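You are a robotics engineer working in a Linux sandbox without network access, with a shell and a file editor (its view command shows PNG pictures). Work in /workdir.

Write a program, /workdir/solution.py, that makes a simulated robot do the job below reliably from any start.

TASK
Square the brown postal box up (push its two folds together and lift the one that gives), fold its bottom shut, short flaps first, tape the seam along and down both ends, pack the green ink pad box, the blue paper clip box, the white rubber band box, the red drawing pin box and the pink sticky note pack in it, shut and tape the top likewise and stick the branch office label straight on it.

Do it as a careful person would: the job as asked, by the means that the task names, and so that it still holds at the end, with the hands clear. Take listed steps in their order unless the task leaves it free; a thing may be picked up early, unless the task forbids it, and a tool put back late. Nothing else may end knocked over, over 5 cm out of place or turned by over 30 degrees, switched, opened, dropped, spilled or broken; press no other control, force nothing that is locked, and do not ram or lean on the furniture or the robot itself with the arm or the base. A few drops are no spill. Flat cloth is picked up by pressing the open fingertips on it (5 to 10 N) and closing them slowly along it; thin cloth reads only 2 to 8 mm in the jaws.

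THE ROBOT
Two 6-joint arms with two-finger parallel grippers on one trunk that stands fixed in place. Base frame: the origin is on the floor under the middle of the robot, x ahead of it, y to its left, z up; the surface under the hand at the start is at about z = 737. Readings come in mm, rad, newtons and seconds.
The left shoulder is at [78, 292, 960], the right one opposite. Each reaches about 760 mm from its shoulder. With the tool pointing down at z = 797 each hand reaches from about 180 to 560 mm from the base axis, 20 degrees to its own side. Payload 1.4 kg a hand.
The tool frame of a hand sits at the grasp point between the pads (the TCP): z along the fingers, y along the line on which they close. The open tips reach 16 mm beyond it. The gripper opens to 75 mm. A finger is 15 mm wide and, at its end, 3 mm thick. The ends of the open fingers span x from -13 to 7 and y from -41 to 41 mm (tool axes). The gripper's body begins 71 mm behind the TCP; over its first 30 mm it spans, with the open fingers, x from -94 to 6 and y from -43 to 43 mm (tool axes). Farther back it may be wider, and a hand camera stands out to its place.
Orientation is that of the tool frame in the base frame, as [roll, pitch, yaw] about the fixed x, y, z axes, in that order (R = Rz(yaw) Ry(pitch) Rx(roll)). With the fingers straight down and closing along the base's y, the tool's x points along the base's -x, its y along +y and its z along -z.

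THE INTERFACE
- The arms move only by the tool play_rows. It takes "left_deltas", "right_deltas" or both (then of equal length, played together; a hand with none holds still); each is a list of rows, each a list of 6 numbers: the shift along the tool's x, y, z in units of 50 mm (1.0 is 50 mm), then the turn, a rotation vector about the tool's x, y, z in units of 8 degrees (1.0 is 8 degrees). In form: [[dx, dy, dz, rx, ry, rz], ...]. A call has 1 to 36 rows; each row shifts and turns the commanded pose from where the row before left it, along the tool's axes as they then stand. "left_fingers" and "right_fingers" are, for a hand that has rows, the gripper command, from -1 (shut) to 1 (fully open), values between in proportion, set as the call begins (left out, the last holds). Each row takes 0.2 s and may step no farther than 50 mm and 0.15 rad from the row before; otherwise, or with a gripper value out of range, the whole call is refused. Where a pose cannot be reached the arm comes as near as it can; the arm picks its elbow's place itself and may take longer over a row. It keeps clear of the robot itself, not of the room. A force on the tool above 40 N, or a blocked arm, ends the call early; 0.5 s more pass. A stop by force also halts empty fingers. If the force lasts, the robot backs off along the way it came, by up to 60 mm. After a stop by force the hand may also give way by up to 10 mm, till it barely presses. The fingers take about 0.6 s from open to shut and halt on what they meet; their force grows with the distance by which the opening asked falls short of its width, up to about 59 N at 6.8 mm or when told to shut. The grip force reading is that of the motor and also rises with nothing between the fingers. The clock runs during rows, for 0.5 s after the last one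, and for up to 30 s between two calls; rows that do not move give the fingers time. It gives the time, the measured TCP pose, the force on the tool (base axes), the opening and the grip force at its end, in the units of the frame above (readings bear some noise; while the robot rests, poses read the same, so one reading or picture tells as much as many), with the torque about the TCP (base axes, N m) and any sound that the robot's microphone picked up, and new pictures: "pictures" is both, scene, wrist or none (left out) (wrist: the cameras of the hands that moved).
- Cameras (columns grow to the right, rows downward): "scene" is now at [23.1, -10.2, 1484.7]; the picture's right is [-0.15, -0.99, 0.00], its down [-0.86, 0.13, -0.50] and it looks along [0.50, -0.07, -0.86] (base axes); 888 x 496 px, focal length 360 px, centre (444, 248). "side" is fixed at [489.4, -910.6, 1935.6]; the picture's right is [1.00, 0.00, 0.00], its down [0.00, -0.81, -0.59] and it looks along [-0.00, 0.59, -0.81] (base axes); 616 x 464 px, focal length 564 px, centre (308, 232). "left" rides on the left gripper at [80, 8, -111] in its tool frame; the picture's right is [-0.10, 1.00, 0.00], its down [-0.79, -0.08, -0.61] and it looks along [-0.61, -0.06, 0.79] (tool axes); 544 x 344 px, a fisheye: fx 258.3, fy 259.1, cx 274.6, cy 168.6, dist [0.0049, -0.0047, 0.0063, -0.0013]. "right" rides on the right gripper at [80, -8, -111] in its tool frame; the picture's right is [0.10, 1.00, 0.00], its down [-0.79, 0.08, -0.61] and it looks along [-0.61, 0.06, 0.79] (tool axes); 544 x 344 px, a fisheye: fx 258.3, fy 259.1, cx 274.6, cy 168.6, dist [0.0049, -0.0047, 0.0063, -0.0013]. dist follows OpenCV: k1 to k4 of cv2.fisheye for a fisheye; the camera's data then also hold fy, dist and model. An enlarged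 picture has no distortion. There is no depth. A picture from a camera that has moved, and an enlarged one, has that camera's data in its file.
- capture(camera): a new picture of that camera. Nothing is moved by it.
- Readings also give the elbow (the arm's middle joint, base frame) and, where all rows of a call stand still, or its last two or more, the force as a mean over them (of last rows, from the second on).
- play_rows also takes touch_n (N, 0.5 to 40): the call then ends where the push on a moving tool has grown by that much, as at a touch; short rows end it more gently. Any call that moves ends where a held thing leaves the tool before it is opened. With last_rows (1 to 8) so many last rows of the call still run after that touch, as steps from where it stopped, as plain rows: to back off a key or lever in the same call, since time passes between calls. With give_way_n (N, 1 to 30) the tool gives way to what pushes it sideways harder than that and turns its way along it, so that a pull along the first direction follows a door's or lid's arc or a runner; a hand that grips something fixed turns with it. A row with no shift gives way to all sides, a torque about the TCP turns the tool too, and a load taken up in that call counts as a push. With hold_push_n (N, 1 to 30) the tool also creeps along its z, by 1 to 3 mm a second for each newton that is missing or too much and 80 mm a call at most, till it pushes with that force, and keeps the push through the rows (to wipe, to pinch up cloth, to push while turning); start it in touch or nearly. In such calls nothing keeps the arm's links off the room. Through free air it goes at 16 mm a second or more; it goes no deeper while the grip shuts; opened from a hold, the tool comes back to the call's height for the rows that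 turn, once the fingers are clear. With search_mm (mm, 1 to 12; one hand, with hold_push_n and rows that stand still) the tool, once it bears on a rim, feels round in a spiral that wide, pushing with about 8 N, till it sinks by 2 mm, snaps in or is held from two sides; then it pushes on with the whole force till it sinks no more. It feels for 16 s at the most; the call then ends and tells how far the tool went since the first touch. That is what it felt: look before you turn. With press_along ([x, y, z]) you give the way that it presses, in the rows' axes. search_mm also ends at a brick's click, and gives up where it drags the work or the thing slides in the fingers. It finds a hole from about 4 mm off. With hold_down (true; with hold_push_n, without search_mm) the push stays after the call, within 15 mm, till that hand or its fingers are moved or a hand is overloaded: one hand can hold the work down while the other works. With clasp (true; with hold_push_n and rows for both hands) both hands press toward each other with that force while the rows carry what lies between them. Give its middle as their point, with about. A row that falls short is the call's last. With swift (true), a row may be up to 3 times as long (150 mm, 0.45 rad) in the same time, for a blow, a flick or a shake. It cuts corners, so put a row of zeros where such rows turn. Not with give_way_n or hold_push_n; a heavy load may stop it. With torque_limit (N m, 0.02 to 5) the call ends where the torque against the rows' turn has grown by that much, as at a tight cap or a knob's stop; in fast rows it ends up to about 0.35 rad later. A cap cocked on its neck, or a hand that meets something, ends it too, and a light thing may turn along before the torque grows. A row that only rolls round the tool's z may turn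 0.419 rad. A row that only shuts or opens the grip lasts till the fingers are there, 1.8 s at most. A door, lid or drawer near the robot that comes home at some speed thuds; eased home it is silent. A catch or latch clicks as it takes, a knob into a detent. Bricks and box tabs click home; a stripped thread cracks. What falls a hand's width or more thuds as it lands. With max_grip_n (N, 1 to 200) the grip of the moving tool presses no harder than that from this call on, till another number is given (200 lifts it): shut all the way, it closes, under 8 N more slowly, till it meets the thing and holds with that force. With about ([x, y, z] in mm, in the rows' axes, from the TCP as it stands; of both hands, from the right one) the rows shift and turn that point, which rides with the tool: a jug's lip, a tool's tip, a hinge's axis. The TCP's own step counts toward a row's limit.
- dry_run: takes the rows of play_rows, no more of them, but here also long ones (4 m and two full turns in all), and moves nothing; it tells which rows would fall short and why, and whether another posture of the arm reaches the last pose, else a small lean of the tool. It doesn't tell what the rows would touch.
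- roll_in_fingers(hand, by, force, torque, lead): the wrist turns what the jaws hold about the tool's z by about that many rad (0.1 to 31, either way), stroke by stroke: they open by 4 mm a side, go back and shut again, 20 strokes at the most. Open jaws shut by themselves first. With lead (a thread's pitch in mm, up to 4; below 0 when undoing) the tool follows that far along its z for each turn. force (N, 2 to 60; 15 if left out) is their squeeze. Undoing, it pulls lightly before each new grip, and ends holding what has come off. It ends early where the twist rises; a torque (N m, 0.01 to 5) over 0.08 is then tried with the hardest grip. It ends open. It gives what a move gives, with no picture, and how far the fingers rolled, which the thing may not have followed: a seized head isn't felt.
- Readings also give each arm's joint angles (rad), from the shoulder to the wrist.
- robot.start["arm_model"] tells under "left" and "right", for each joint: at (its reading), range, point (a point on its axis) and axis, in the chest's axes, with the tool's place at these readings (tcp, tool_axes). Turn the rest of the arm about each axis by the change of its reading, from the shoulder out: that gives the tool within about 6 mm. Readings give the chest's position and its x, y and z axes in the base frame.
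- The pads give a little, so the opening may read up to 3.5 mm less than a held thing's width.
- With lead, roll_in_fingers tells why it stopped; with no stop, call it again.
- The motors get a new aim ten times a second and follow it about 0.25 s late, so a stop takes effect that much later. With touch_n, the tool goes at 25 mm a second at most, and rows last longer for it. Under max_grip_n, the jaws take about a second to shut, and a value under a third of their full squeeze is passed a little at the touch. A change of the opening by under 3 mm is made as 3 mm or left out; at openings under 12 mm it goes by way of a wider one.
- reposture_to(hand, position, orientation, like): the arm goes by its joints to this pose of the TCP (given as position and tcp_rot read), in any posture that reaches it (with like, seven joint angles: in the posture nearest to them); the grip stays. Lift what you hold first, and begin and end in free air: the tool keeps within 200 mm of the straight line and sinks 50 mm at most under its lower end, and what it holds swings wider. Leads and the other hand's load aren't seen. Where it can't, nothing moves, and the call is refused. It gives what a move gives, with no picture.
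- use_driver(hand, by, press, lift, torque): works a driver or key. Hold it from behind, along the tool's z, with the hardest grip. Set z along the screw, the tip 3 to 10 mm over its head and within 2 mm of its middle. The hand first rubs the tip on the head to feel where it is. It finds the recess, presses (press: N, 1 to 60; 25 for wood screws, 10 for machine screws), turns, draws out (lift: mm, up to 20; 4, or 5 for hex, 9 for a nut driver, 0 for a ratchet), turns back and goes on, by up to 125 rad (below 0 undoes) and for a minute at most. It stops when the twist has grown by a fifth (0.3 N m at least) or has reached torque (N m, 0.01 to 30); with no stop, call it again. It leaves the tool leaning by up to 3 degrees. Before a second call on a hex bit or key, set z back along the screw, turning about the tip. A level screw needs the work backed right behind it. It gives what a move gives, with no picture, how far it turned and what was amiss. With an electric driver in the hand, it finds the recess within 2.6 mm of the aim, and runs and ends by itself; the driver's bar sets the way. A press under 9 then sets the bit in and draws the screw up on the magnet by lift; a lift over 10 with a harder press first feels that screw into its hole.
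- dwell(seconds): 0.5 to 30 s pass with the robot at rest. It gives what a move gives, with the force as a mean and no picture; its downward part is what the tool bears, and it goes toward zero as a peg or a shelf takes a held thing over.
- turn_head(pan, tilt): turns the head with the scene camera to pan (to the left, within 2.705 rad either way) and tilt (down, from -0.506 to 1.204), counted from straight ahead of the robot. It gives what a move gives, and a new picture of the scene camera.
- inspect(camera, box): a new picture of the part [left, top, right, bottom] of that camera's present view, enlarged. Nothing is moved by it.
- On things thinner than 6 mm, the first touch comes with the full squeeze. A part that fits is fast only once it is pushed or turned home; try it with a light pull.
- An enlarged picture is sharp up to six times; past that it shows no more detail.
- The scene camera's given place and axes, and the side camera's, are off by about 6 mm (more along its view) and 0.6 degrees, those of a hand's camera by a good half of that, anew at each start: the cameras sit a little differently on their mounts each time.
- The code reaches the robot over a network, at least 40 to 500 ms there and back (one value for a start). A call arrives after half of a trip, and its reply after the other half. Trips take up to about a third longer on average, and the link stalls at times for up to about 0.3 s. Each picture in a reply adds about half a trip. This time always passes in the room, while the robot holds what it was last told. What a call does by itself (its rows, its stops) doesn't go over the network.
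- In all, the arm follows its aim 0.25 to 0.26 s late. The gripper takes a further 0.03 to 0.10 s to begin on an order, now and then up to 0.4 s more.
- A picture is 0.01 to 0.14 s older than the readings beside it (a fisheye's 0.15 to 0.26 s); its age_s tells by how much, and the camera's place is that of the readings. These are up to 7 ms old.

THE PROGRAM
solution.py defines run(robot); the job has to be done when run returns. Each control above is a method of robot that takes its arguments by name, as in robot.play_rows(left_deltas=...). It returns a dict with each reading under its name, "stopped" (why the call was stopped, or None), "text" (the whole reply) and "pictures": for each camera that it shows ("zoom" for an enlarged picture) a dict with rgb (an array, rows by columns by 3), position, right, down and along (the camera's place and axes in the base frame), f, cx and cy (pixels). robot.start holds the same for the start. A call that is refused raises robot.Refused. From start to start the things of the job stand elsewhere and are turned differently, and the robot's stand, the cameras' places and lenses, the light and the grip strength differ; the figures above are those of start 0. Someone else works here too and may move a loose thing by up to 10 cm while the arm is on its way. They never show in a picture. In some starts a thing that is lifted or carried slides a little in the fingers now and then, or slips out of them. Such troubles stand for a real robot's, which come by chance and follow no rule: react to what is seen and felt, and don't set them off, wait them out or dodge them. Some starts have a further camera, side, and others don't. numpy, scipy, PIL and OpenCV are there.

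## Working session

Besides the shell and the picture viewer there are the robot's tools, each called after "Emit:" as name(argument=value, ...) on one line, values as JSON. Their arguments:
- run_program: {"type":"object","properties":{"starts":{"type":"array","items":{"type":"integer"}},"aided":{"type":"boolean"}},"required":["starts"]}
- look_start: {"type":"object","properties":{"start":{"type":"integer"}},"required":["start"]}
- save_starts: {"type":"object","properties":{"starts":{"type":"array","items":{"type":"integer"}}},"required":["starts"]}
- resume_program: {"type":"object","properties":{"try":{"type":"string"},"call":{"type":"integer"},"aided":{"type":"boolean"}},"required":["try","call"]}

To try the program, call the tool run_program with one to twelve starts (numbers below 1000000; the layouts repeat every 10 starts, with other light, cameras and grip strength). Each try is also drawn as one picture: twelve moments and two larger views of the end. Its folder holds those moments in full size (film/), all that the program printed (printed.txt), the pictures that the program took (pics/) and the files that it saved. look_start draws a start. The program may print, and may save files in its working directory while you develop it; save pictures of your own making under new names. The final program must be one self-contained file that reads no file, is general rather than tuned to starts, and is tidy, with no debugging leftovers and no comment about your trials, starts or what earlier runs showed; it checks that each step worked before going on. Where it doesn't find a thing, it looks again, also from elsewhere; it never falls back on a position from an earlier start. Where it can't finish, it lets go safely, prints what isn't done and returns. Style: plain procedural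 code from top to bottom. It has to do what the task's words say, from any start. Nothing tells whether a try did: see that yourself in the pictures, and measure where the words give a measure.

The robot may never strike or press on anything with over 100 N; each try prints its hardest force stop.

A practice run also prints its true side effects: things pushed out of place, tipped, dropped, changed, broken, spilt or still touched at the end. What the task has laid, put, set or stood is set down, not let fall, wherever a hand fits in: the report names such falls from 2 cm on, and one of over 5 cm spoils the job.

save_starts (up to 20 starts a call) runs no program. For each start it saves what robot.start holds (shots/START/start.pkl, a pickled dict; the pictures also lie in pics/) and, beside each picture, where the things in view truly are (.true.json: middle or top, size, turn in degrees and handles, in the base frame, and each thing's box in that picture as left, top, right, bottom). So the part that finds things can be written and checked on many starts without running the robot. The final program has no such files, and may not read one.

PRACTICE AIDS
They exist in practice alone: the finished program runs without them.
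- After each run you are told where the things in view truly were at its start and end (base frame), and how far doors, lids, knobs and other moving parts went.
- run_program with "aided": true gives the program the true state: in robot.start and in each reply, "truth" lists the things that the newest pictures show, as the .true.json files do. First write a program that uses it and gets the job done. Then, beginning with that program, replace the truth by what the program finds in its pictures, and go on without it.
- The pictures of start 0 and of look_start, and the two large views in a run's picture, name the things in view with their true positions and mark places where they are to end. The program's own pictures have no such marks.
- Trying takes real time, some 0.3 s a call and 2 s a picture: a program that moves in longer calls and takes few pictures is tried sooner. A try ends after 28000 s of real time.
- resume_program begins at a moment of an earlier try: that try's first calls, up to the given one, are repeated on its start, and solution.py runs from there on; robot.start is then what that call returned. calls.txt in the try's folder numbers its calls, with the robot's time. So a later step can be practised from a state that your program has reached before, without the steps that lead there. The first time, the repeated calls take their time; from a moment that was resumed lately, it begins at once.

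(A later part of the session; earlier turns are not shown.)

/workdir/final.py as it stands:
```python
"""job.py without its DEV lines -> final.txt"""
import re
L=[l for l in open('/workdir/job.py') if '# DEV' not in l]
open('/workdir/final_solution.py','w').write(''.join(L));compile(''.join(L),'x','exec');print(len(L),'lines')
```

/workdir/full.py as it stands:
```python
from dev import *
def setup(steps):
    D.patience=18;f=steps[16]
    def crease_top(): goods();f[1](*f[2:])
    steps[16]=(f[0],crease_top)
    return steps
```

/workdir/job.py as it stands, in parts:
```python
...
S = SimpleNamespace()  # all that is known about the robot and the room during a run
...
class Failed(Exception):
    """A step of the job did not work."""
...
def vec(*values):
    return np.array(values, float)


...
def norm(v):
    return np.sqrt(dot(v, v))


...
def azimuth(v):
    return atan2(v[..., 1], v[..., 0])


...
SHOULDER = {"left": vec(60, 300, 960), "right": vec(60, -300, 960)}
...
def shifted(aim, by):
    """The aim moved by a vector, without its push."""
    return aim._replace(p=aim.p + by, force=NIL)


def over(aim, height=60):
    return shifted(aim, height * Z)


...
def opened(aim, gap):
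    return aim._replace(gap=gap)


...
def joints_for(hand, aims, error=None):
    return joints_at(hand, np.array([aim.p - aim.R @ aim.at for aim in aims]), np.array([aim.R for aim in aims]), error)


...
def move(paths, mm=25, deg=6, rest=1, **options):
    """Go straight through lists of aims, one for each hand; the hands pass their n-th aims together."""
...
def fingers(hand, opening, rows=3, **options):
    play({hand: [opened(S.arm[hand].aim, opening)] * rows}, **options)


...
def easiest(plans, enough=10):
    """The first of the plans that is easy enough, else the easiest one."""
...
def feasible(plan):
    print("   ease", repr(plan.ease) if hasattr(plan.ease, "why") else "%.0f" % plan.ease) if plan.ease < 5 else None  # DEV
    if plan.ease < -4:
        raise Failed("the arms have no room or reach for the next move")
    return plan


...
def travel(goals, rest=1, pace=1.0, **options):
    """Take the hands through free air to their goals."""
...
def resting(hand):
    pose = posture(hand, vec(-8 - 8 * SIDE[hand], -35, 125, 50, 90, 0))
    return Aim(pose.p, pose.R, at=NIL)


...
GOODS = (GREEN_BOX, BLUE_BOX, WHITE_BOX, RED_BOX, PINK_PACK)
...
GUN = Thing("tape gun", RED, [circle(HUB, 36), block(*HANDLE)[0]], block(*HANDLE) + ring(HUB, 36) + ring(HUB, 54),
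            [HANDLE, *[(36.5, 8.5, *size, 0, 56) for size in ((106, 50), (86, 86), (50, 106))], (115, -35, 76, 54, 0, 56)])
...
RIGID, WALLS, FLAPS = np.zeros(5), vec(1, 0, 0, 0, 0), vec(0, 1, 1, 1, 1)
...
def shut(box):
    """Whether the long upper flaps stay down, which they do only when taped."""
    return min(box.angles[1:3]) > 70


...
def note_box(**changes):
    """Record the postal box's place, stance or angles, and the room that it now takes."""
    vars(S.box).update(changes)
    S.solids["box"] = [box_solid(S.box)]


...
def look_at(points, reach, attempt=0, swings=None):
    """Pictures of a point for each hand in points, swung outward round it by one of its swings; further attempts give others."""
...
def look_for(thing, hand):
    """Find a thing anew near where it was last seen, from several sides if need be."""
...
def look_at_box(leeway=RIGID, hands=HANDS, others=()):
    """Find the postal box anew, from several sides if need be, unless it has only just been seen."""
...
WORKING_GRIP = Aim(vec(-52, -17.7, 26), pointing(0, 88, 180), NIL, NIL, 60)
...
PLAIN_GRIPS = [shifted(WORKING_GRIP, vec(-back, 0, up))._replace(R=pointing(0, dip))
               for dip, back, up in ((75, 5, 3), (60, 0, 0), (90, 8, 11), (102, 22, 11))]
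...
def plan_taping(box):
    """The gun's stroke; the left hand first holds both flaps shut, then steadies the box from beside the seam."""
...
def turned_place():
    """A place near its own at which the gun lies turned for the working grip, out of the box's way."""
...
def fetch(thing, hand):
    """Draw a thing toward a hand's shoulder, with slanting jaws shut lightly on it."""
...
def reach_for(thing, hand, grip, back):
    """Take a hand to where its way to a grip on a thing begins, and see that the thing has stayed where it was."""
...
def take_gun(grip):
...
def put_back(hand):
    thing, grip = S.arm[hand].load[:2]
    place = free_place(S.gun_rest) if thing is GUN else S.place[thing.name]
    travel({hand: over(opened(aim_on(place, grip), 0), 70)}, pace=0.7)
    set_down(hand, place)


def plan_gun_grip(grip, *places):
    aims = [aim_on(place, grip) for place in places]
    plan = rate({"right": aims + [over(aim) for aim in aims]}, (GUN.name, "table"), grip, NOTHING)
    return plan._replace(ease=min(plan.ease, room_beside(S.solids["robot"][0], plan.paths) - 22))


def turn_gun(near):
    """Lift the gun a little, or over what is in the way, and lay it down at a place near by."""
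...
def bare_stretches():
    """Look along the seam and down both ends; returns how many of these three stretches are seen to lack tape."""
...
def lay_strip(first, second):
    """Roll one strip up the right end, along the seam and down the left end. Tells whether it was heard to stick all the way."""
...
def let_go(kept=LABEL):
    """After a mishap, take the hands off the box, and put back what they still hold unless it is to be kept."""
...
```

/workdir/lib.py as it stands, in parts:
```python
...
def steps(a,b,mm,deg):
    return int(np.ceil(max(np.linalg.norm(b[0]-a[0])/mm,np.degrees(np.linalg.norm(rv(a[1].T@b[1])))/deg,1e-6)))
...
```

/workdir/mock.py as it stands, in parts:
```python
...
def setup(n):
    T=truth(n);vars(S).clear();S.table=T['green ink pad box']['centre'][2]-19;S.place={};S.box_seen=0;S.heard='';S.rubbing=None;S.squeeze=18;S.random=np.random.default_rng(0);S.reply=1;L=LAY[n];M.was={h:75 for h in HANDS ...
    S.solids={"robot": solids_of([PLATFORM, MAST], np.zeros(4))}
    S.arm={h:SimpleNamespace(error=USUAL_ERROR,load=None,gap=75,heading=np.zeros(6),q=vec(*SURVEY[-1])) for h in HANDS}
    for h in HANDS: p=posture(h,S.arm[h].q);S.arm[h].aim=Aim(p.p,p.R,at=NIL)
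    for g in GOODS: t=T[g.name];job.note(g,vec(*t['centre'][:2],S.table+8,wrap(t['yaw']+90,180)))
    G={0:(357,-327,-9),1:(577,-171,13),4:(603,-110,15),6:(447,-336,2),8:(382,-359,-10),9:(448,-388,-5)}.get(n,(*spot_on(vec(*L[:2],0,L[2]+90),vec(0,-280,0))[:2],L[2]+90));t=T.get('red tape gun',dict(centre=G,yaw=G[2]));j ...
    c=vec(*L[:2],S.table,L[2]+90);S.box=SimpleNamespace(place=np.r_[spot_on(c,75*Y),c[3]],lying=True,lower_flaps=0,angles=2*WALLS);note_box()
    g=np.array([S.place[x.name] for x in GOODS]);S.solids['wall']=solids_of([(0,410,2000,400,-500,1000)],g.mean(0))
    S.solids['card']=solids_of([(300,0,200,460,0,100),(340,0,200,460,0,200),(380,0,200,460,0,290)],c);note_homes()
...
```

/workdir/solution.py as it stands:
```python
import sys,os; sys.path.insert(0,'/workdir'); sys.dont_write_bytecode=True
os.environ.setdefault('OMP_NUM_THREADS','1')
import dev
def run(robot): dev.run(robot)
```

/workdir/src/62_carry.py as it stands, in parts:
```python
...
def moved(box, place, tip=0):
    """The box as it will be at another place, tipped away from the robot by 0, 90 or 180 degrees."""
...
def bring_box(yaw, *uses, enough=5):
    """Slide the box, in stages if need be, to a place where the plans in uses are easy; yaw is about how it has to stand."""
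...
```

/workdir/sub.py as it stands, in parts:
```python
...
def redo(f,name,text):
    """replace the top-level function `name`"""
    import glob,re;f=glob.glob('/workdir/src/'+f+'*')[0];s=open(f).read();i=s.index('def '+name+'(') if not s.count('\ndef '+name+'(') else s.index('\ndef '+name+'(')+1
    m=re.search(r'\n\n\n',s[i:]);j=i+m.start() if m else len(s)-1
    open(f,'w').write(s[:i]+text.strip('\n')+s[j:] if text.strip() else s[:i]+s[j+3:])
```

```bash
cd /workdir && ./ed <<'EOF'
sub('70','''    move({hand: [aim, opened(aim, grip.gap)]}, rest=2)
    move({hand: [over(S.arm[hand].aim)]})
''','''    with contextlib.suppress(Strayed):
        move({hand: [aim, opened(aim, grip.gap)]}, rest=2)
    move({hand: [over(opened(aim, grip.gap))]})
''')
redo('70','tape_seam','''def use_gun():
    """Take the gun, lay a strip and put the gun down again."""
    if GUN.name not in S.solids:
        look_for(GUN, "right")
    if plan_gun_grip(WORKING_GRIP, S.place[GUN.name]).ease < -2:
        take_gun(easiest((plan_gun_grip(grip, S.place[GUN.name]) for grip in PLAIN_GRIPS), enough=2).choice)
        turn_gun(turned_place())
    look_at_box(vec(0, 8, 8, 0, 0))
    bring_box(azimuth(S.home) + 55, plan_taping, enough=-1)
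    halves, S.untaped = feasible(plan_taping(S.box)).choice, moved(S.box, S.box.place)
    take_gun(WORKING_GRIP)
    move({"right": [over(S.arm["right"].aim, 90)]}, mm=15)
    S.strip_laid = lay_strip(*halves)
    note_box(angles=90 * (WALLS + FLAPS))
    travel({"left": resting("left")})
    put_back("right")


def tape_seam():
    if not S.strip_laid:
        use_gun()
    look_at_box(vec(0, 6, 6, 0, 0), others=[S.untaped])
    sound, S.strip_laid = S.strip_laid and shut(S.box) and not bare_stretches(), False
    if not sound:
        raise Failed("the tape does not hold the seam from end to end")
    note_box(angles=90 * (WALLS + FLAPS))
''')
sub('90','S.place, S.box_seen, S.heard = {}, None, ""','S.place, S.box_seen, S.heard, S.strip_laid = {}, None, "", False')
sub('80','''    with contextlib.suppress(Failed):  # where the left hand has no room, the scene camera's picture has to do
        views += look_at({"left": blank.mean(0)}, 220)
''','''    try:
        views += look_at({"left": blank.mean(0)}, 265)
    except Failed:  # where the left hand has no room, the scene camera's picture has to do
        travel({"left": resting("left")})
''')
sub('60','move({"right": right[9:]}, mm=14, rest=2)','move({"right": right[9:]}, mm=7, rest=2)')
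EOF
sed -i 's/S.squeeze=18;/S.squeeze=18;S.strip_laid=False;/' dev.py; grep -n "squeeze" mock.py | cut -c1-200; cat mocks.sh; cat src/62_carry.py
```

```text
39:    T=truth(n);vars(S).clear();S.table=T['green ink pad box']['centre'][2]-19;S.place={};S.box_seen=0;S.heard='';S.rubbing=None;S.squeeze=18;S.random=np.random.default_rng(0);S.reply=1;L=LAY[n];M.w
#!/bin/bash
cd /workdir; echo ${@:-0 1 2 3 4 5 6 7 8 9} | tr ' ' '\n' | OMP_NUM_THREADS=1 OPENBLAS_NUM_THREADS=1 xargs -P2 -I{} sh -c 'python3 mock.py $V {} > /tmp/mock_{}.txt 2>&1'
for n in ${@:-0 1 2 3 4 5 6 7 8 9}; do grep -v ' pack .*} $' /tmp/mock_$n.txt | grep -v '^    \|^  File' | grep -v "s {'lself': -2} $" | awk '!/pack_next/||!s[$NF]++' | grep -v ' square_up\|  sim '; done
# ---------------------------------------------------------------- turning and tipping the box between both hands

def middle(box):
    """The height of the walls' middle over the table."""
    return 78.5 if box.lying else 47.3 if box.lower_flaps else 121.5


def limp(box):
    """Whether the box is still a mere tube, which shears."""
    return not box.lower_flaps and box.angles[2] < 20


def moved(box, place, tip=0):
    """The box as it will be at another place, tipped away from the robot by 0, 90 or 180 degrees."""
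    box = SimpleNamespace(**{**vars(box), "place": place})
    if tip and not box.lying:
        box.lower_flaps, box.angles = 90, 90 * WALLS
    box.lying ^= tip == 90
    return box


def within_table(points):
    """How far points lie within what is known of the table."""
    return min(cv2.pointPolygonTest(S.table_top, (float(x), float(y)), True) for x, y, _ in points)


LATTICE = np.mgrid[-1:1:5j, -1:1:7j, -1:1:5j].reshape(3, -1).T


def box_room(box, poses):
    """The room that the box has at these poses of its middle, the last of them on the table."""
    low, high = extent(box)
    body = (low + high) / 2 + LATTICE * (high - low) / 2 - middle(box) * Z
    swept = np.array([centre + body @ R.T for centre, R in poses])
    return min(room_round(swept, ("box",), 5).min(), within_table(swept[-1, [0, 4, 30, 34, -35, -31, -5, -1]]) + 45)


def sweep(box, place, tip):
    """The box's poses on its way to a place, and the room that it has on this way."""
    end, poses = moved(box, place, tip), []
    for share in np.linspace(0, 1, 7):
        x, y, _, yaw = box.place + (place - box.place) * share
        height = middle(box) * cos(tip * share) + middle(end) * sin(tip * share)
        poses.append((vec(x, y, S.table + height), turn(Z, yaw) @ turn(Y, tip * share)))
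    return poses, box_room(box, poses[1:]) + max(5, 8 - box_room(box, poses[:1]))


def plan_raising(box, place):
    """One hand pinches the upper flap of the lying box and stands it on its far end, or leads the standing box by this flap."""
    poses, room = sweep(box, place, 90 * box.lying)
    poses = poses if box.lying else [(centre, R @ turn(Y, 90)) for centre, R in poses]

    def plan(hand, heading, dip, along):
        point = vec(-88, -SIDE[hand] * along - 150 * cos(box.angles[0]), 150 * sin(box.angles[0]) - 73)
        tool = pointing(SIDE[hand] * heading, 0, -90 * SIDE[hand])
        held = [Aim(centre + R @ point, R @ turn(Y, max(dip - 15 * i, 0)) @ tool, gap=0) for i, (centre, R) in enumerate(poses)]
        free = [[opened(shifted(held[end], -back * poses[end][1][:, 0]), 44) for back in (62, 0)] for end in (0, -1)]
        lifted = [shifted(aim, 8 * Z) for aim in held[1:]]
        return rate({hand: free[0] + held[:1] + lifted + [pushing(held[-1], -1.5 * Z)] + free[1][::-1]}, ("box",), hand)
    styles = by_preference((25, 40, 10, 52), (0, 10, 20), (0, 40), HANDS[::-1])
    plan = easiest(plan(style[-1], *style[:-1]) for style in styles if room > -4)
    return plan._replace(ease=min(plan.ease, room))


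def wall_tools(hand, grips, swinging):
    """The ways in which a hand can set its shut fingertips on a wall.

    They grip the card only if they stand nearly square to it, and let it swing only if they touch it with a corner.
    """
    inward, rolls = SIDE[hand] * Y, range(-30, 151, 15)
    slants = range(25, 76, 10) if not grips else (17,) if swinging else (8, 17)
    spins = vec(-35, -15, 15, 35, 145, 165, 195, 215) if grips and swinging else np.arange(0, 360, 30)
    tools = np.array([axes(cos(slant) * inward + sin(slant) * (cos(roll) * X - sin(roll) * Z), inward) for slant in slants for roll in rolls])
    tools = (tools[:, None] @ turn(Z, spins[:, None])).reshape(-1, 3, 3)
    balls, radii = (HAND_BALLS[:, :3] - TIP) @ tools.transpose(0, 2, 1), HAND_BALLS[:, 3]
    return tools[((balls @ inward + radii < 0) | (balls @ Z - radii > 85) & (not swinging)).all(1)]


def corner_tools(hand, spin):
    """The ways in which a hand can set its open fingers astride the corner of the upright box that lies spin off its y axis."""
    inward, leans = SIDE[hand] * Y, (-0.05, 0.15, 0.35, 0.6, 0.9, 1.3, 1.8)
    pointings = [unit(a * (inward + X) + b * (inward - X) - Z) for a in leans for b in leans]
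    tools = np.array([axes(z, np.cross(across, z)) for z in pointings for across in (X, -X)])
    balls = np.vstack([HAND_BALLS] + [(FINGER_BALLS[3:] + vec(0, 22, 0, 0)) * vec(1, side, 1, 1) for side in (1, -1)])
    centres = ((balls[:, :3] - TIP) @ tools.transpose(0, 2, 1) - 118 * inward + 75 * Z) @ turn(Z, spin).T
    return tools[(distance(Solid(NIL, np.eye(3), vec(78.5, 113.5, 160)), centres) - balls[:, 3]).min(1) > -6]


# Of two hands on opposite walls, one has to grip; the other merely pushes.
SLIDING_TOOLS, SWINGING_TOOLS = [[{hand: wall_tools(hand, hand == gripping, swinging) for hand in HANDS} for gripping in HANDS]
                                 for swinging in (False, True)]
CORNER_TOOLS = {spin: {hand: corner_tools(hand, spin) for hand in HANDS} for spin in (-33, 33)}


def plan_clasp(stations, room, tools, spin, width, force=7, opening=0):
    """Both hands squeeze the box between them, along its y axis turned by spin, and take the point midway through the stations."""
    stations = np.array(stations[:1] * 2 + stations + stations[-1:] * 2)
    turns, free = turn(Z, stations[:, 3:] + spin), np.pad(np.zeros(len(stations) - 4), 2, "linear_ramp", end_values=2)[:, None]
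    plan = Plan(min(room, 12), {})
    for hand in sorted(HANDS, key=lambda hand: len(tools[hand])):
        inwards, R, best = turns @ (SIDE[hand] * Y), turns @ tools[hand][:, None], Plan(-np.inf, {})
        points = stations[:, :3] - inwards * (width / 2 + 1.5) - (free > 1) * (16 * inwards + (14 + opening) * R[..., 2])
        corners = vec(0, 0, 15) + vec(8, 3, 0) * np.tanh(8 * SIDE[hand] * tools[hand][:, 1])
        margins = joints_at(hand, points - dot(R, corners[:, None, None]), R)[1].min(1)
        for i in np.argsort(-margins)[:40]:
            if min(margins[i], plan.ease) <= max(best.ease, -8):
                break
            aims = [Aim(*pose, corners[i], opening) for pose in zip(points[i], R[i], force * inwards * (free == 0))]
            best = easiest((best, rate({hand: aims}, ("box",))), np.inf)
        plan = Plan(min(plan.ease, best.ease), {**plan.paths, **best.paths})
        if plan.ease < -8:
            break
    return plan


def plan_dragging(box, place):
    """Shut fingertips press lightly on the flat or half open box and draw it along."""
    def plan(heading, dip, hand):
        touch = Aim(vec(0, 85 - 150 * cos(box.angles[0]), 7 + 150 * sin(box.angles[0])), pointing(SIDE[hand] * heading, dip), -4 * Z, TIP, 0)
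        here, there = aim_on(box.place, touch), aim_on(place, touch)
        pulling = pushing(there, there.force + 2 * unit(there.p - here.p))
        return rate({hand: [over(here, 40), over(here, 0), here, pulling, over(there, 0), over(there, 40)]}, ("box", "table"))
    plan = easiest(itertools.starmap(plan, by_preference((20, -20, 60), (80, 75), HANDS)))
    return plan._replace(ease=min(plan.ease, sweep(box, place, 0)[1]))


def plan_sliding(box, place):
    """The standing box is led by a flap while it is limp, between two walls once its bottom is folded, and best by two corners once that is taped."""
    if box.lying:
        return plan_dragging(box, place)
    if limp(box):
        return plan_raising(box, place)
    poses, room = sweep(box, place, 0)
    stations = [np.r_[centre + (28 if box.lower_flaps else 12) * Z, azimuth(R[:, 0])] for centre, R in poses]
    taped = box.lower_flaps or box.angles[1] == 90
    by_corners = easiest(plan_clasp(stations, room, tools, spin, 230, opening=44) for spin, tools in CORNER_TOOLS.items() if taped)
    if by_corners.ease >= min(room, 2):
        return by_corners
    stations[-1][3] += np.clip(place[3] - box.place[3], -2, 2)  # it lags as it is turned
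    ways = ((0, 227, 10 if box.lower_flaps else 8), (-90, 157, 7))
    by_walls = easiest(plan_clasp(stations, room, tools, *way) for way in ways for tools in SLIDING_TOOLS)
    if box.lower_flaps:  # the fingertips may slip on the walls of a heavy box
        by_walls = by_walls._replace(ease=min(by_walls.ease, 0))
    return easiest((by_corners, by_walls))


def plan_overturning(box, place):
    """Lifted off its middle by shut fingertips, the box swings past its side. It is then rolled over its bottom edge."""
    arc = [vec(-105, 0, 190)] + [vec(143 * sin(angle) - 78.5, 0, 143 * cos(angle)) for angle in (-8, 8, 22, 36, 50, 63)]
    stations = [np.r_[spot_on(box.place, vec(-50, 0, middle(box) - 22)), box.place[3]]] + [np.r_[spot_on(place, point), place[3]] for point in arc]
    room = sweep(box, place, 0)[1]
    return easiest(plan_clasp(stations, room, tools, 0, 227, 9) for tools in SWINGING_TOOLS)


MOVES = {0: plan_sliding, 90: plan_raising, 180: plan_overturning}


def best_place(near, sway, *eases, tries=500):
    """A place about as far as sway from near, at which the least of these measures of ease is high enough, or highest."""
    random, leaders, eases = S.random, [Plan(-np.inf, {}, near)] * 4, list(eases)
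    for attempt in range(tries):
        refining = attempt > tries / 5 and attempt % 2
        centre = leaders[random.integers(4)].choice if refining else near
        place, least = centre + sway * random.normal(size=4) * random.choice((0.1, 0.3) if refining else (1, 1.8)) * min(1, attempt / 40), np.inf
        rival = next((i for i, leader in enumerate(leaders) if (abs(leader.choice - place) <= sway).all()), -1)
        for ease in eases:
            least = min(least, ease(place))
            if least <= leaders[rival].ease:
                break
        else:
            leaders[rival] = Plan(least, {}, place)
            leaders.sort(key=lambda leader: -leader.ease)
        if leaders[0].ease >= 10 - 5 * attempt / tries:
            break
    return leaders[0]


def place_for(yaw, uses, tip=0):
    """A place about where the box lay flat, at which the plans in uses are easy; if tip is given, it is tipped there."""
    eases = [lambda place, use=use: use(moved(S.box, place, tip)).ease for use in (plan_standing, *uses)]
    eases += [lambda place: MOVES[tip](S.box, place).ease] * bool(tip)
    if S.box.lying and not tip:  # it can only be drawn along as it lies
        return feasible(best_place(S.box.place, vec(35, 25, 0, 0), *eases, tries=200))
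    return feasible(best_place(np.r_[S.home[:3], yaw], vec(45, 55, 0, 15), *eases))


def plan_standing(box):
    return Plan(box_room(box, [(box.place[:3] + middle(box) * Z, turn(Z, box.place[3]))]), {})


def next_stage(goal):
    """The goal, or a place on the way to it, to which the box can be slid in one move."""
    here = S.box.place
    places = [here + (goal - here) * share for share in (1, 0.55, 0.35)]
    stage = easiest((Plan(plan_sliding(S.box, place).ease, {}, place) for place in places), enough=4)
    if stage.ease < 2:
        legs = [lambda place: plan_sliding(S.box, place).ease, lambda place: plan_sliding(moved(S.box, place), goal).ease]
        stage = easiest((stage, best_place((here + goal) / 2, vec(30, 30, 0, 10 * (not S.box.lying)), *legs, tries=60)))
    return feasible(stage).choice


def bring_box(yaw, *uses, enough=5):
    """Slide the box, in stages if need be, to a place where the plans in uses are easy; yaw is about how it has to stand."""
    goal, overshoot, nudges = None, 0, 0
    for _ in range(7):
        ease = min(use(S.box).ease for use in uses)
        if ease < enough:
            goal = goal or place_for(yaw, uses)
        if ease >= enough or ease >= max(min(goal.ease - 3, 3) - 2 * nudges, -3):
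            feasible(Plan(ease, {}))  # DEV
            return
        stage = next_stage(goal.choice - overshoot)
        nudge = norm(stage - S.box.place) < 25
        carry(stage)
        overshoot, nudges = np.clip(S.box.place - stage, -8, 8) * nudge, nudges + nudge
    raise Failed("the box did not get to where it can be worked on")


def carry(place, tip=0):
    """Take the box to a place, tipping it on the way, and see how it has come to stand."""
    paths = approach(lambda: MOVES[tip](S.box, place), 12 * WALLS * limp(S.box))
    start, stances = S.box.place, [moved(S.box, place, angle) for angle in range(0, tip + 1, 90)]
    if len(paths) == 2:
        carry_clasped(paths)
    elif tip or not S.box.lying:
        carry_pinched(paths)
    else:
        move(part(paths, 1), mm=9)
    note_box(**vars(stances[-1]))
    look_at_box(12 * WALLS * limp(S.box), others=stances[:-1])
    if not tip and norm(S.box.place - place) > max(15, 0.7 * norm(start - place)):
        raise Failed("the box did not come along")


def carry_clasped(paths):
    width = norm(paths["left"][1].p - paths["right"][1].p) - 2
    for first, end, rest in ((1, 3, 1), (3, 4, 4), (4, 7, 0), (7, -2, 2)):
        move(part(paths, first, end), mm=9, deg=4, rest=rest)
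        print("   span %.1f" % (span() - width), end="")  # DEV
        if not -16 < span() - width < 16 + paths["left"][0].gap / 3:
            break
    trace("carried")  # DEV
    holds = {hand: S.arm[hand].aim for hand in HANDS}
    move({hand: [shifted(aim, NIL), shifted(aim, -16 * unit(aim.force) - (14 + aim.gap) * aim.R[:, 2])] for hand, aim in holds.items()}, mm=12)


def carry_pinched(paths):
    hand, = paths
    move(part(paths, 1, 2), mm=15)
    fingers(hand, 0, rows=5, max_grip_n=25)
    gripped = 1 < gap(hand) < 9
    if gripped:
        move(part(paths, 3, -2), mm=14, deg=5)
    trace("raised")  # DEV
    fingers(hand, 44)
    move({hand: [paths[hand][-1 if gripped else 0]]})
```

```bash
cd /workdir && sed -i 's/S.squeeze=18;/S.squeeze=18;S.strip_laid=False;/' mock.py && cat > exp.py <<'EOF'
from dev import *
def shove(thing,hand,grip,by):
    aim=reach_for(thing,hand,grip,70*Z);move({hand:[over(aim,30),aim]},mm=15);fingers(hand,0,rows=5,max_grip_n=15)
    for k in range(1,12):
        g=opened(shifted(aim,by*k/11+3*Z),0)
        if joints_for(hand,[g])[1][0]<0: break
        move({hand:[g]})
    fingers(hand,grip.gap);move({hand:[shifted(S.arm[hand].aim,60*Z-by/4)]})
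def t():
    far=max(GOODS,key=lambda g:norm(S.place[g.name][:3]-SHOULDER['left']))
    for thing,hand in ((far,'left'),(GUN,'right')):
        look_for(thing,hand);a=S.place[thing.name].copy();print(thing.name,a,norm((a[:3]-SHOULDER[hand])[:2]))
        try: fetch(thing,hand)
        except Failed as e: print('FAILED',e);let_go()
        print('meant',S.place[thing.name]-a);look_for(thing,hand);print('got',S.place[thing.name]-a)
def setup(steps): return steps[:1]+[('t',t)]
EOF
./mocks.sh 1 4 | grep -v "16 crease.*box\|label.*branch"
```

```text
L 1 [568. 119. 744.  25.]
  10 set_for_packing [-83  59  -4] 6s  0
  20 turn_for_taping [ -26 -104   33] 13s  1r:tap@4
L 4 [556. 168. 730.  10.]
  2 stand_up [ -94 -106   -2] 14s  1lq4-@0
  3 crease_short_flap [ -94 -106   -2] 5s  4rreach@0
  4 crease_short_flap [ -94 -106   -2] 0s  4rreach@0
  5 fold_near_flap [ -94 -106   -2] 1s  4rreach@0
  7 turn_for_taping [ -44 -120   54] 14s  2tape 3lreach@0
  9 overturn [-21 -66   9] 11s  3rq5-@0
  20 turn_for_taping [-35 -96  53] 13s  4rq6+@1
```

Emit:
run_program(starts=[121,124], aided=true)

```text
start 121: the program ran to its end; ended at 133 s after 30 calls; force stops 0; side effects: none; picture: runs/116_start121/film.png
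truly, at the start (base frame, mm): green ink pad box middle [455.0, 477.0, 763.0], turned -86.0 degrees; brown postal box inside top [500.0, 170.0, 823.0], turned -65.0 degrees; blue paper clip box middle [345.0, 469.0, 765.0], turned -86.0 degrees; white rubber band box middle [529.0, 392.0, 767.0], turned -86.0 degrees; red drawing pin box middle [348.0, 379.0, 766.0], turned -86.0 degrees; pink sticky note pack middle [435.0, 385.0, 768.0], turned -86.0 degrees; branch office label middle [605.0, -331.0, 819.0], turned -74.0 degrees; brown postal box front bottom flap middle [460.0, 151.0, 746.0], turned to 0.0 degrees (shut 90.0, open 0.0); brown postal box left bottom flap middle [448.0, 185.0, 753.0], turned to 0.0 degrees (shut 90.0, open 0.0); goods board middle [436.0, 430.0, 748.0], turned -86.0 degrees; brown postal box back bottom flap middle [523.0, 15.0, 755.0], turned to 0.0 degrees (shut 90.0, open 0.0); brown postal box right bottom flap middle [541.0, -15.0, 749.0], turned to -0.0 degrees (shut 90.0, open 0.0); brown postal box left wall middle [521.0, 218.0, 753.0], turned to 2.0 degrees (shut 90.0, open 0.0); brown postal box back wall middle [599.0, 50.0, 755.0], turned to 178.0 degrees (shut 90.0, open 0.0); brown postal box left top flap middle [594.0, 252.0, 753.0], turned to 0.0 degrees (shut 90.0, open 0.0); red tape gun middle [577.0, -171.0, 773.0], turned 13.0 degrees
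truly, at the end (base frame, mm): brown postal box middle [544.0, 197.0, 746.0], turned -72.0 degrees; green ink pad box middle [455.0, 477.0, 763.0], turned -86.0 degrees; brown postal box inside top [506.0, 185.0, 823.0], turned -72.0 degrees; blue paper clip box middle [345.0, 469.0, 765.0], turned -86.0 degrees; white rubber band box middle [476.0, 332.0, 765.0], turned -87.0 degrees; red drawing pin box middle [348.0, 379.0, 766.0], turned -86.0 degrees; pink sticky note pack middle [419.0, 380.0, 768.0], turned -108.0 degrees; branch office label middle [605.0, -331.0, 819.0], turned -74.0 degrees; red tape gun middle [509.0, -146.0, 773.0], turned 11.0 degrees; brown postal box back bottom flap middle [510.0, 29.0, 755.0], turned to 0.0 degrees (shut 90.0, open 0.0); label feeder middle [630.0, -324.0, 782.0], turned -74.0 degrees; brown postal box right wall middle [601.0, 21.0, 749.0], turned to 2.0 degrees (shut 90.0, open 0.0); brown postal box back wall middle [590.0, 55.0, 755.0], turned to 178.0 degrees (shut 90.0, open 0.0); brown postal box left bottom flap middle [457.0, 206.0, 753.0], turned to 0.0 degrees (shut 90.0, open 0.0); goods board middle [436.0, 430.0, 748.0], turned -86.0 degrees; brown postal box front bottom flap middle [464.0, 171.0, 746.0], turned to 0.0 degrees (shut 90.0, open 0.0)
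truly, parts that move: brown postal box front bottom flap turns from 90 (shut) to 0 (open) degrees: 0 at the start, 0 to 0 on the way, 0 at the end; brown postal box left bottom flap turns from 90 (shut) to 0 (open) degrees: 0 at the start, 0 to 0 on the way, 0 at the end; brown postal box back bottom flap turns from 90 (shut) to 0 (open) degrees: 0 at the start, 0 to 0 on the way, 0 at the end; brown postal box right bottom flap turns from 90 (shut) to 0 (open) degrees: -0 at the start, -0 to -0 on the way, -0 at the end; brown postal box left wall turns from 90 (shut) to 0 (open) degrees: 2 at the start, 2 to 2 on the way, 2 at the end; brown postal box back wall turns from 90 (shut) to 0 (open) degrees: 178 at the start, 178 to 178 on the way, 178 at the end; brown postal box left top flap turns from 90 (shut) to 0 (open) degrees: 0 at the start, 0 to 0 on the way, 0 at the end; brown postal box front top flap turns from 90 (shut) to 0 (open) degrees: 0 at the start, 0 to 0 on the way, 0 at the end

start 124: the program ran to its end; ended at 126 s after 30 calls; force stops 0; side effects: none; picture: runs/116_start124/film.png
truly, at the start (base frame, mm): green ink pad box middle [467.0, 529.0, 750.0], turned -76.0 degrees; brown postal box inside top [504.0, 236.0, 809.0], turned -80.0 degrees; blue paper clip box middle [360.0, 503.0, 752.0], turned -76.0 degrees; white rubber band box middle [555.0, 457.0, 754.0], turned -76.0 degrees; red drawing pin box middle [378.0, 414.0, 753.0], turned -76.0 degrees; pink sticky note pack middle [463.0, 435.0, 755.0], turned -76.0 degrees; branch office label middle [691.0, -253.0, 806.0], turned -83.0 degrees; brown postal box back bottom flap middle [485.0, 80.0, 742.0], turned to 0.0 degrees (shut 90.0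, open 0.0); brown postal box right bottom flap middle [495.0, 46.0, 735.0], turned to -0.0 degrees (shut 90.0, open 0.0); brown postal box front bottom flap middle [460.0, 228.0, 733.0], turned to 0.0 degrees (shut 90.0, open 0.0); brown postal box back wall middle [568.0, 94.0, 742.0], turned to 178.0 degrees (shut 90.0, open 0.0); brown postal box right wall middle [574.0, 59.0, 735.0], turned to 2.0 degrees (shut 90.0, open 0.0); brown postal box left bottom flap middle [459.0, 264.0, 739.0], turned to 0.0 degrees (shut 90.0, open 0.0); goods board middle [457.0, 480.0, 735.0], turned -76.0 degrees; red tape gun middle [603.0, -110.0, 760.0], turned 15.0 degrees; brown postal box left wall middle [537.0, 277.0, 739.0], turned to 2.0 degrees (shut 90.0, open 0.0)
truly, at the end (base frame, mm): green ink pad box middle [467.0, 529.0, 750.0], turned -76.0 degrees; brown postal box inside top [504.0, 236.0, 809.0], turned -80.0 degrees; blue paper clip box middle [360.0, 503.0, 752.0], turned -76.0 degrees; white rubber band box middle [513.0, 392.0, 752.0], turned -77.0 degrees; red drawing pin box middle [378.0, 414.0, 753.0], turned -76.0 degrees; pink sticky note pack middle [447.0, 425.0, 755.0], turned -97.0 degrees; branch office label middle [691.0, -253.0, 806.0], turned -83.0 degrees; red tape gun middle [535.0, -91.0, 760.0], turned 13.0 degrees; brown postal box right bottom flap middle [495.0, 46.0, 735.0], turned to -0.0 degrees (shut 90.0, open 0.0); brown postal box back bottom flap middle [485.0, 80.0, 742.0], turned to 0.0 degrees (shut 90.0, open 0.0); brown postal box back wall middle [568.0, 94.0, 742.0], turned to 178.0 degrees (shut 90.0, open 0.0); brown postal box right top flap middle [653.0, 73.0, 735.0], turned to -0.0 degrees (shut 90.0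, open 0.0); label feeder middle [717.0, -250.0, 768.0], turned -83.0 degrees; brown postal box back top flap middle [651.0, 108.0, 742.0], turned to 0.0 degrees (shut 90.0, open 0.0); brown postal box left bottom flap middle [459.0, 264.0, 739.0], turned to 0.0 degrees (shut 90.0, open 0.0); brown postal box front bottom flap middle [460.0, 228.0, 733.0], turned to 0.0 degrees (shut 90.0, open 0.0)
truly, parts that move: brown postal box back bottom flap turns from 90 (shut) to 0 (open) degrees: 0 at the start, 0 to 0 on the way, 0 at the end; brown postal box right bottom flap turns from 90 (shut) to 0 (open) degrees: -0 at the start, -0 to -0 on the way, -0 at the end; brown postal box front bottom flap turns from 90 (shut) to 0 (open) degrees: 0 at the start, 0 to 0 on the way, 0 at the end; brown postal box back wall turns from 90 (shut) to 0 (open) degrees: 178 at the start, 178 to 178 on the way, 178 at the end; brown postal box right wall turns from 90 (shut) to 0 (open) degrees: 2 at the start, 2 to 2 on the way, 2 at the end; brown postal box left bottom flap turns from 90 (shut) to 0 (open) degrees: 0 at the start, 0 to 0 on the way, 0 at the end; brown postal box left wall turns from 90 (shut) to 0 (open) degrees: 2 at the start, 2 to 2 on the way, 2 at the end; brown postal box back top flap turns from 90 (shut) to 0 (open) degrees: 0 at the start, 0 to 0 on the way, 0 at the end
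```

```bash
cd /workdir && cat runs/116_start12?/out.txt | grep -v "find\|box " ; for d in runs/115_*; do echo $d $(stat -c %y $d/exp.txt | cut -c12-19) $(stat -c %y $d/out.txt | cut -c12-19); done; cp full.py exp.py; python3 final.py && cp final_solution.py solution.py
```

```text
== 0 survey call 0 t 0.0
== 1 t call 14 t 53.7
   ease 1
meant [-54.9 -58.2   0.    0. ]
got [-54.2 -63.2   0.3  -2.5]
tape gun [ 568.5 -169.6  741.9   12.9] 524.9153165363524
meant [-73.8  30.8   0.    0. ]
got [-66.7  23.3   0.9  -1.3]
== end call 29 t 132.1
== 0 survey call 0 t 0.0
== 1 t call 14 t 50.7
   ease -2
meant [-48. -64.   0.   0.]
got [-42.7 -68.2   1.5  -1.5]
tape gun [ 602.9 -105.9  726.9   14.9] 576.6086144206593
meant [-76.7  22.7   0.    0. ]
got [-69.5  17.7   1.7  -0.7]
== end call 29 t 125.9
runs/115_start124 13:16:21 13:54:21
runs/115_start130 13:16:07 13:49:32
runs/115_start131 13:16:05 14:01:01
runs/115_start132 13:16:07 13:53:13
runs/115_start133 13:16:41 13:56:46
runs/115_start135 13:16:41 13:53:35
runs/115_start136 13:16:26 13:50:44
runs/115_start137 13:16:23 13:53:53
runs/115_start138 13:16:06 13:16:06
runs/115_start139 13:16:24 13:53:39
2412 lines
```

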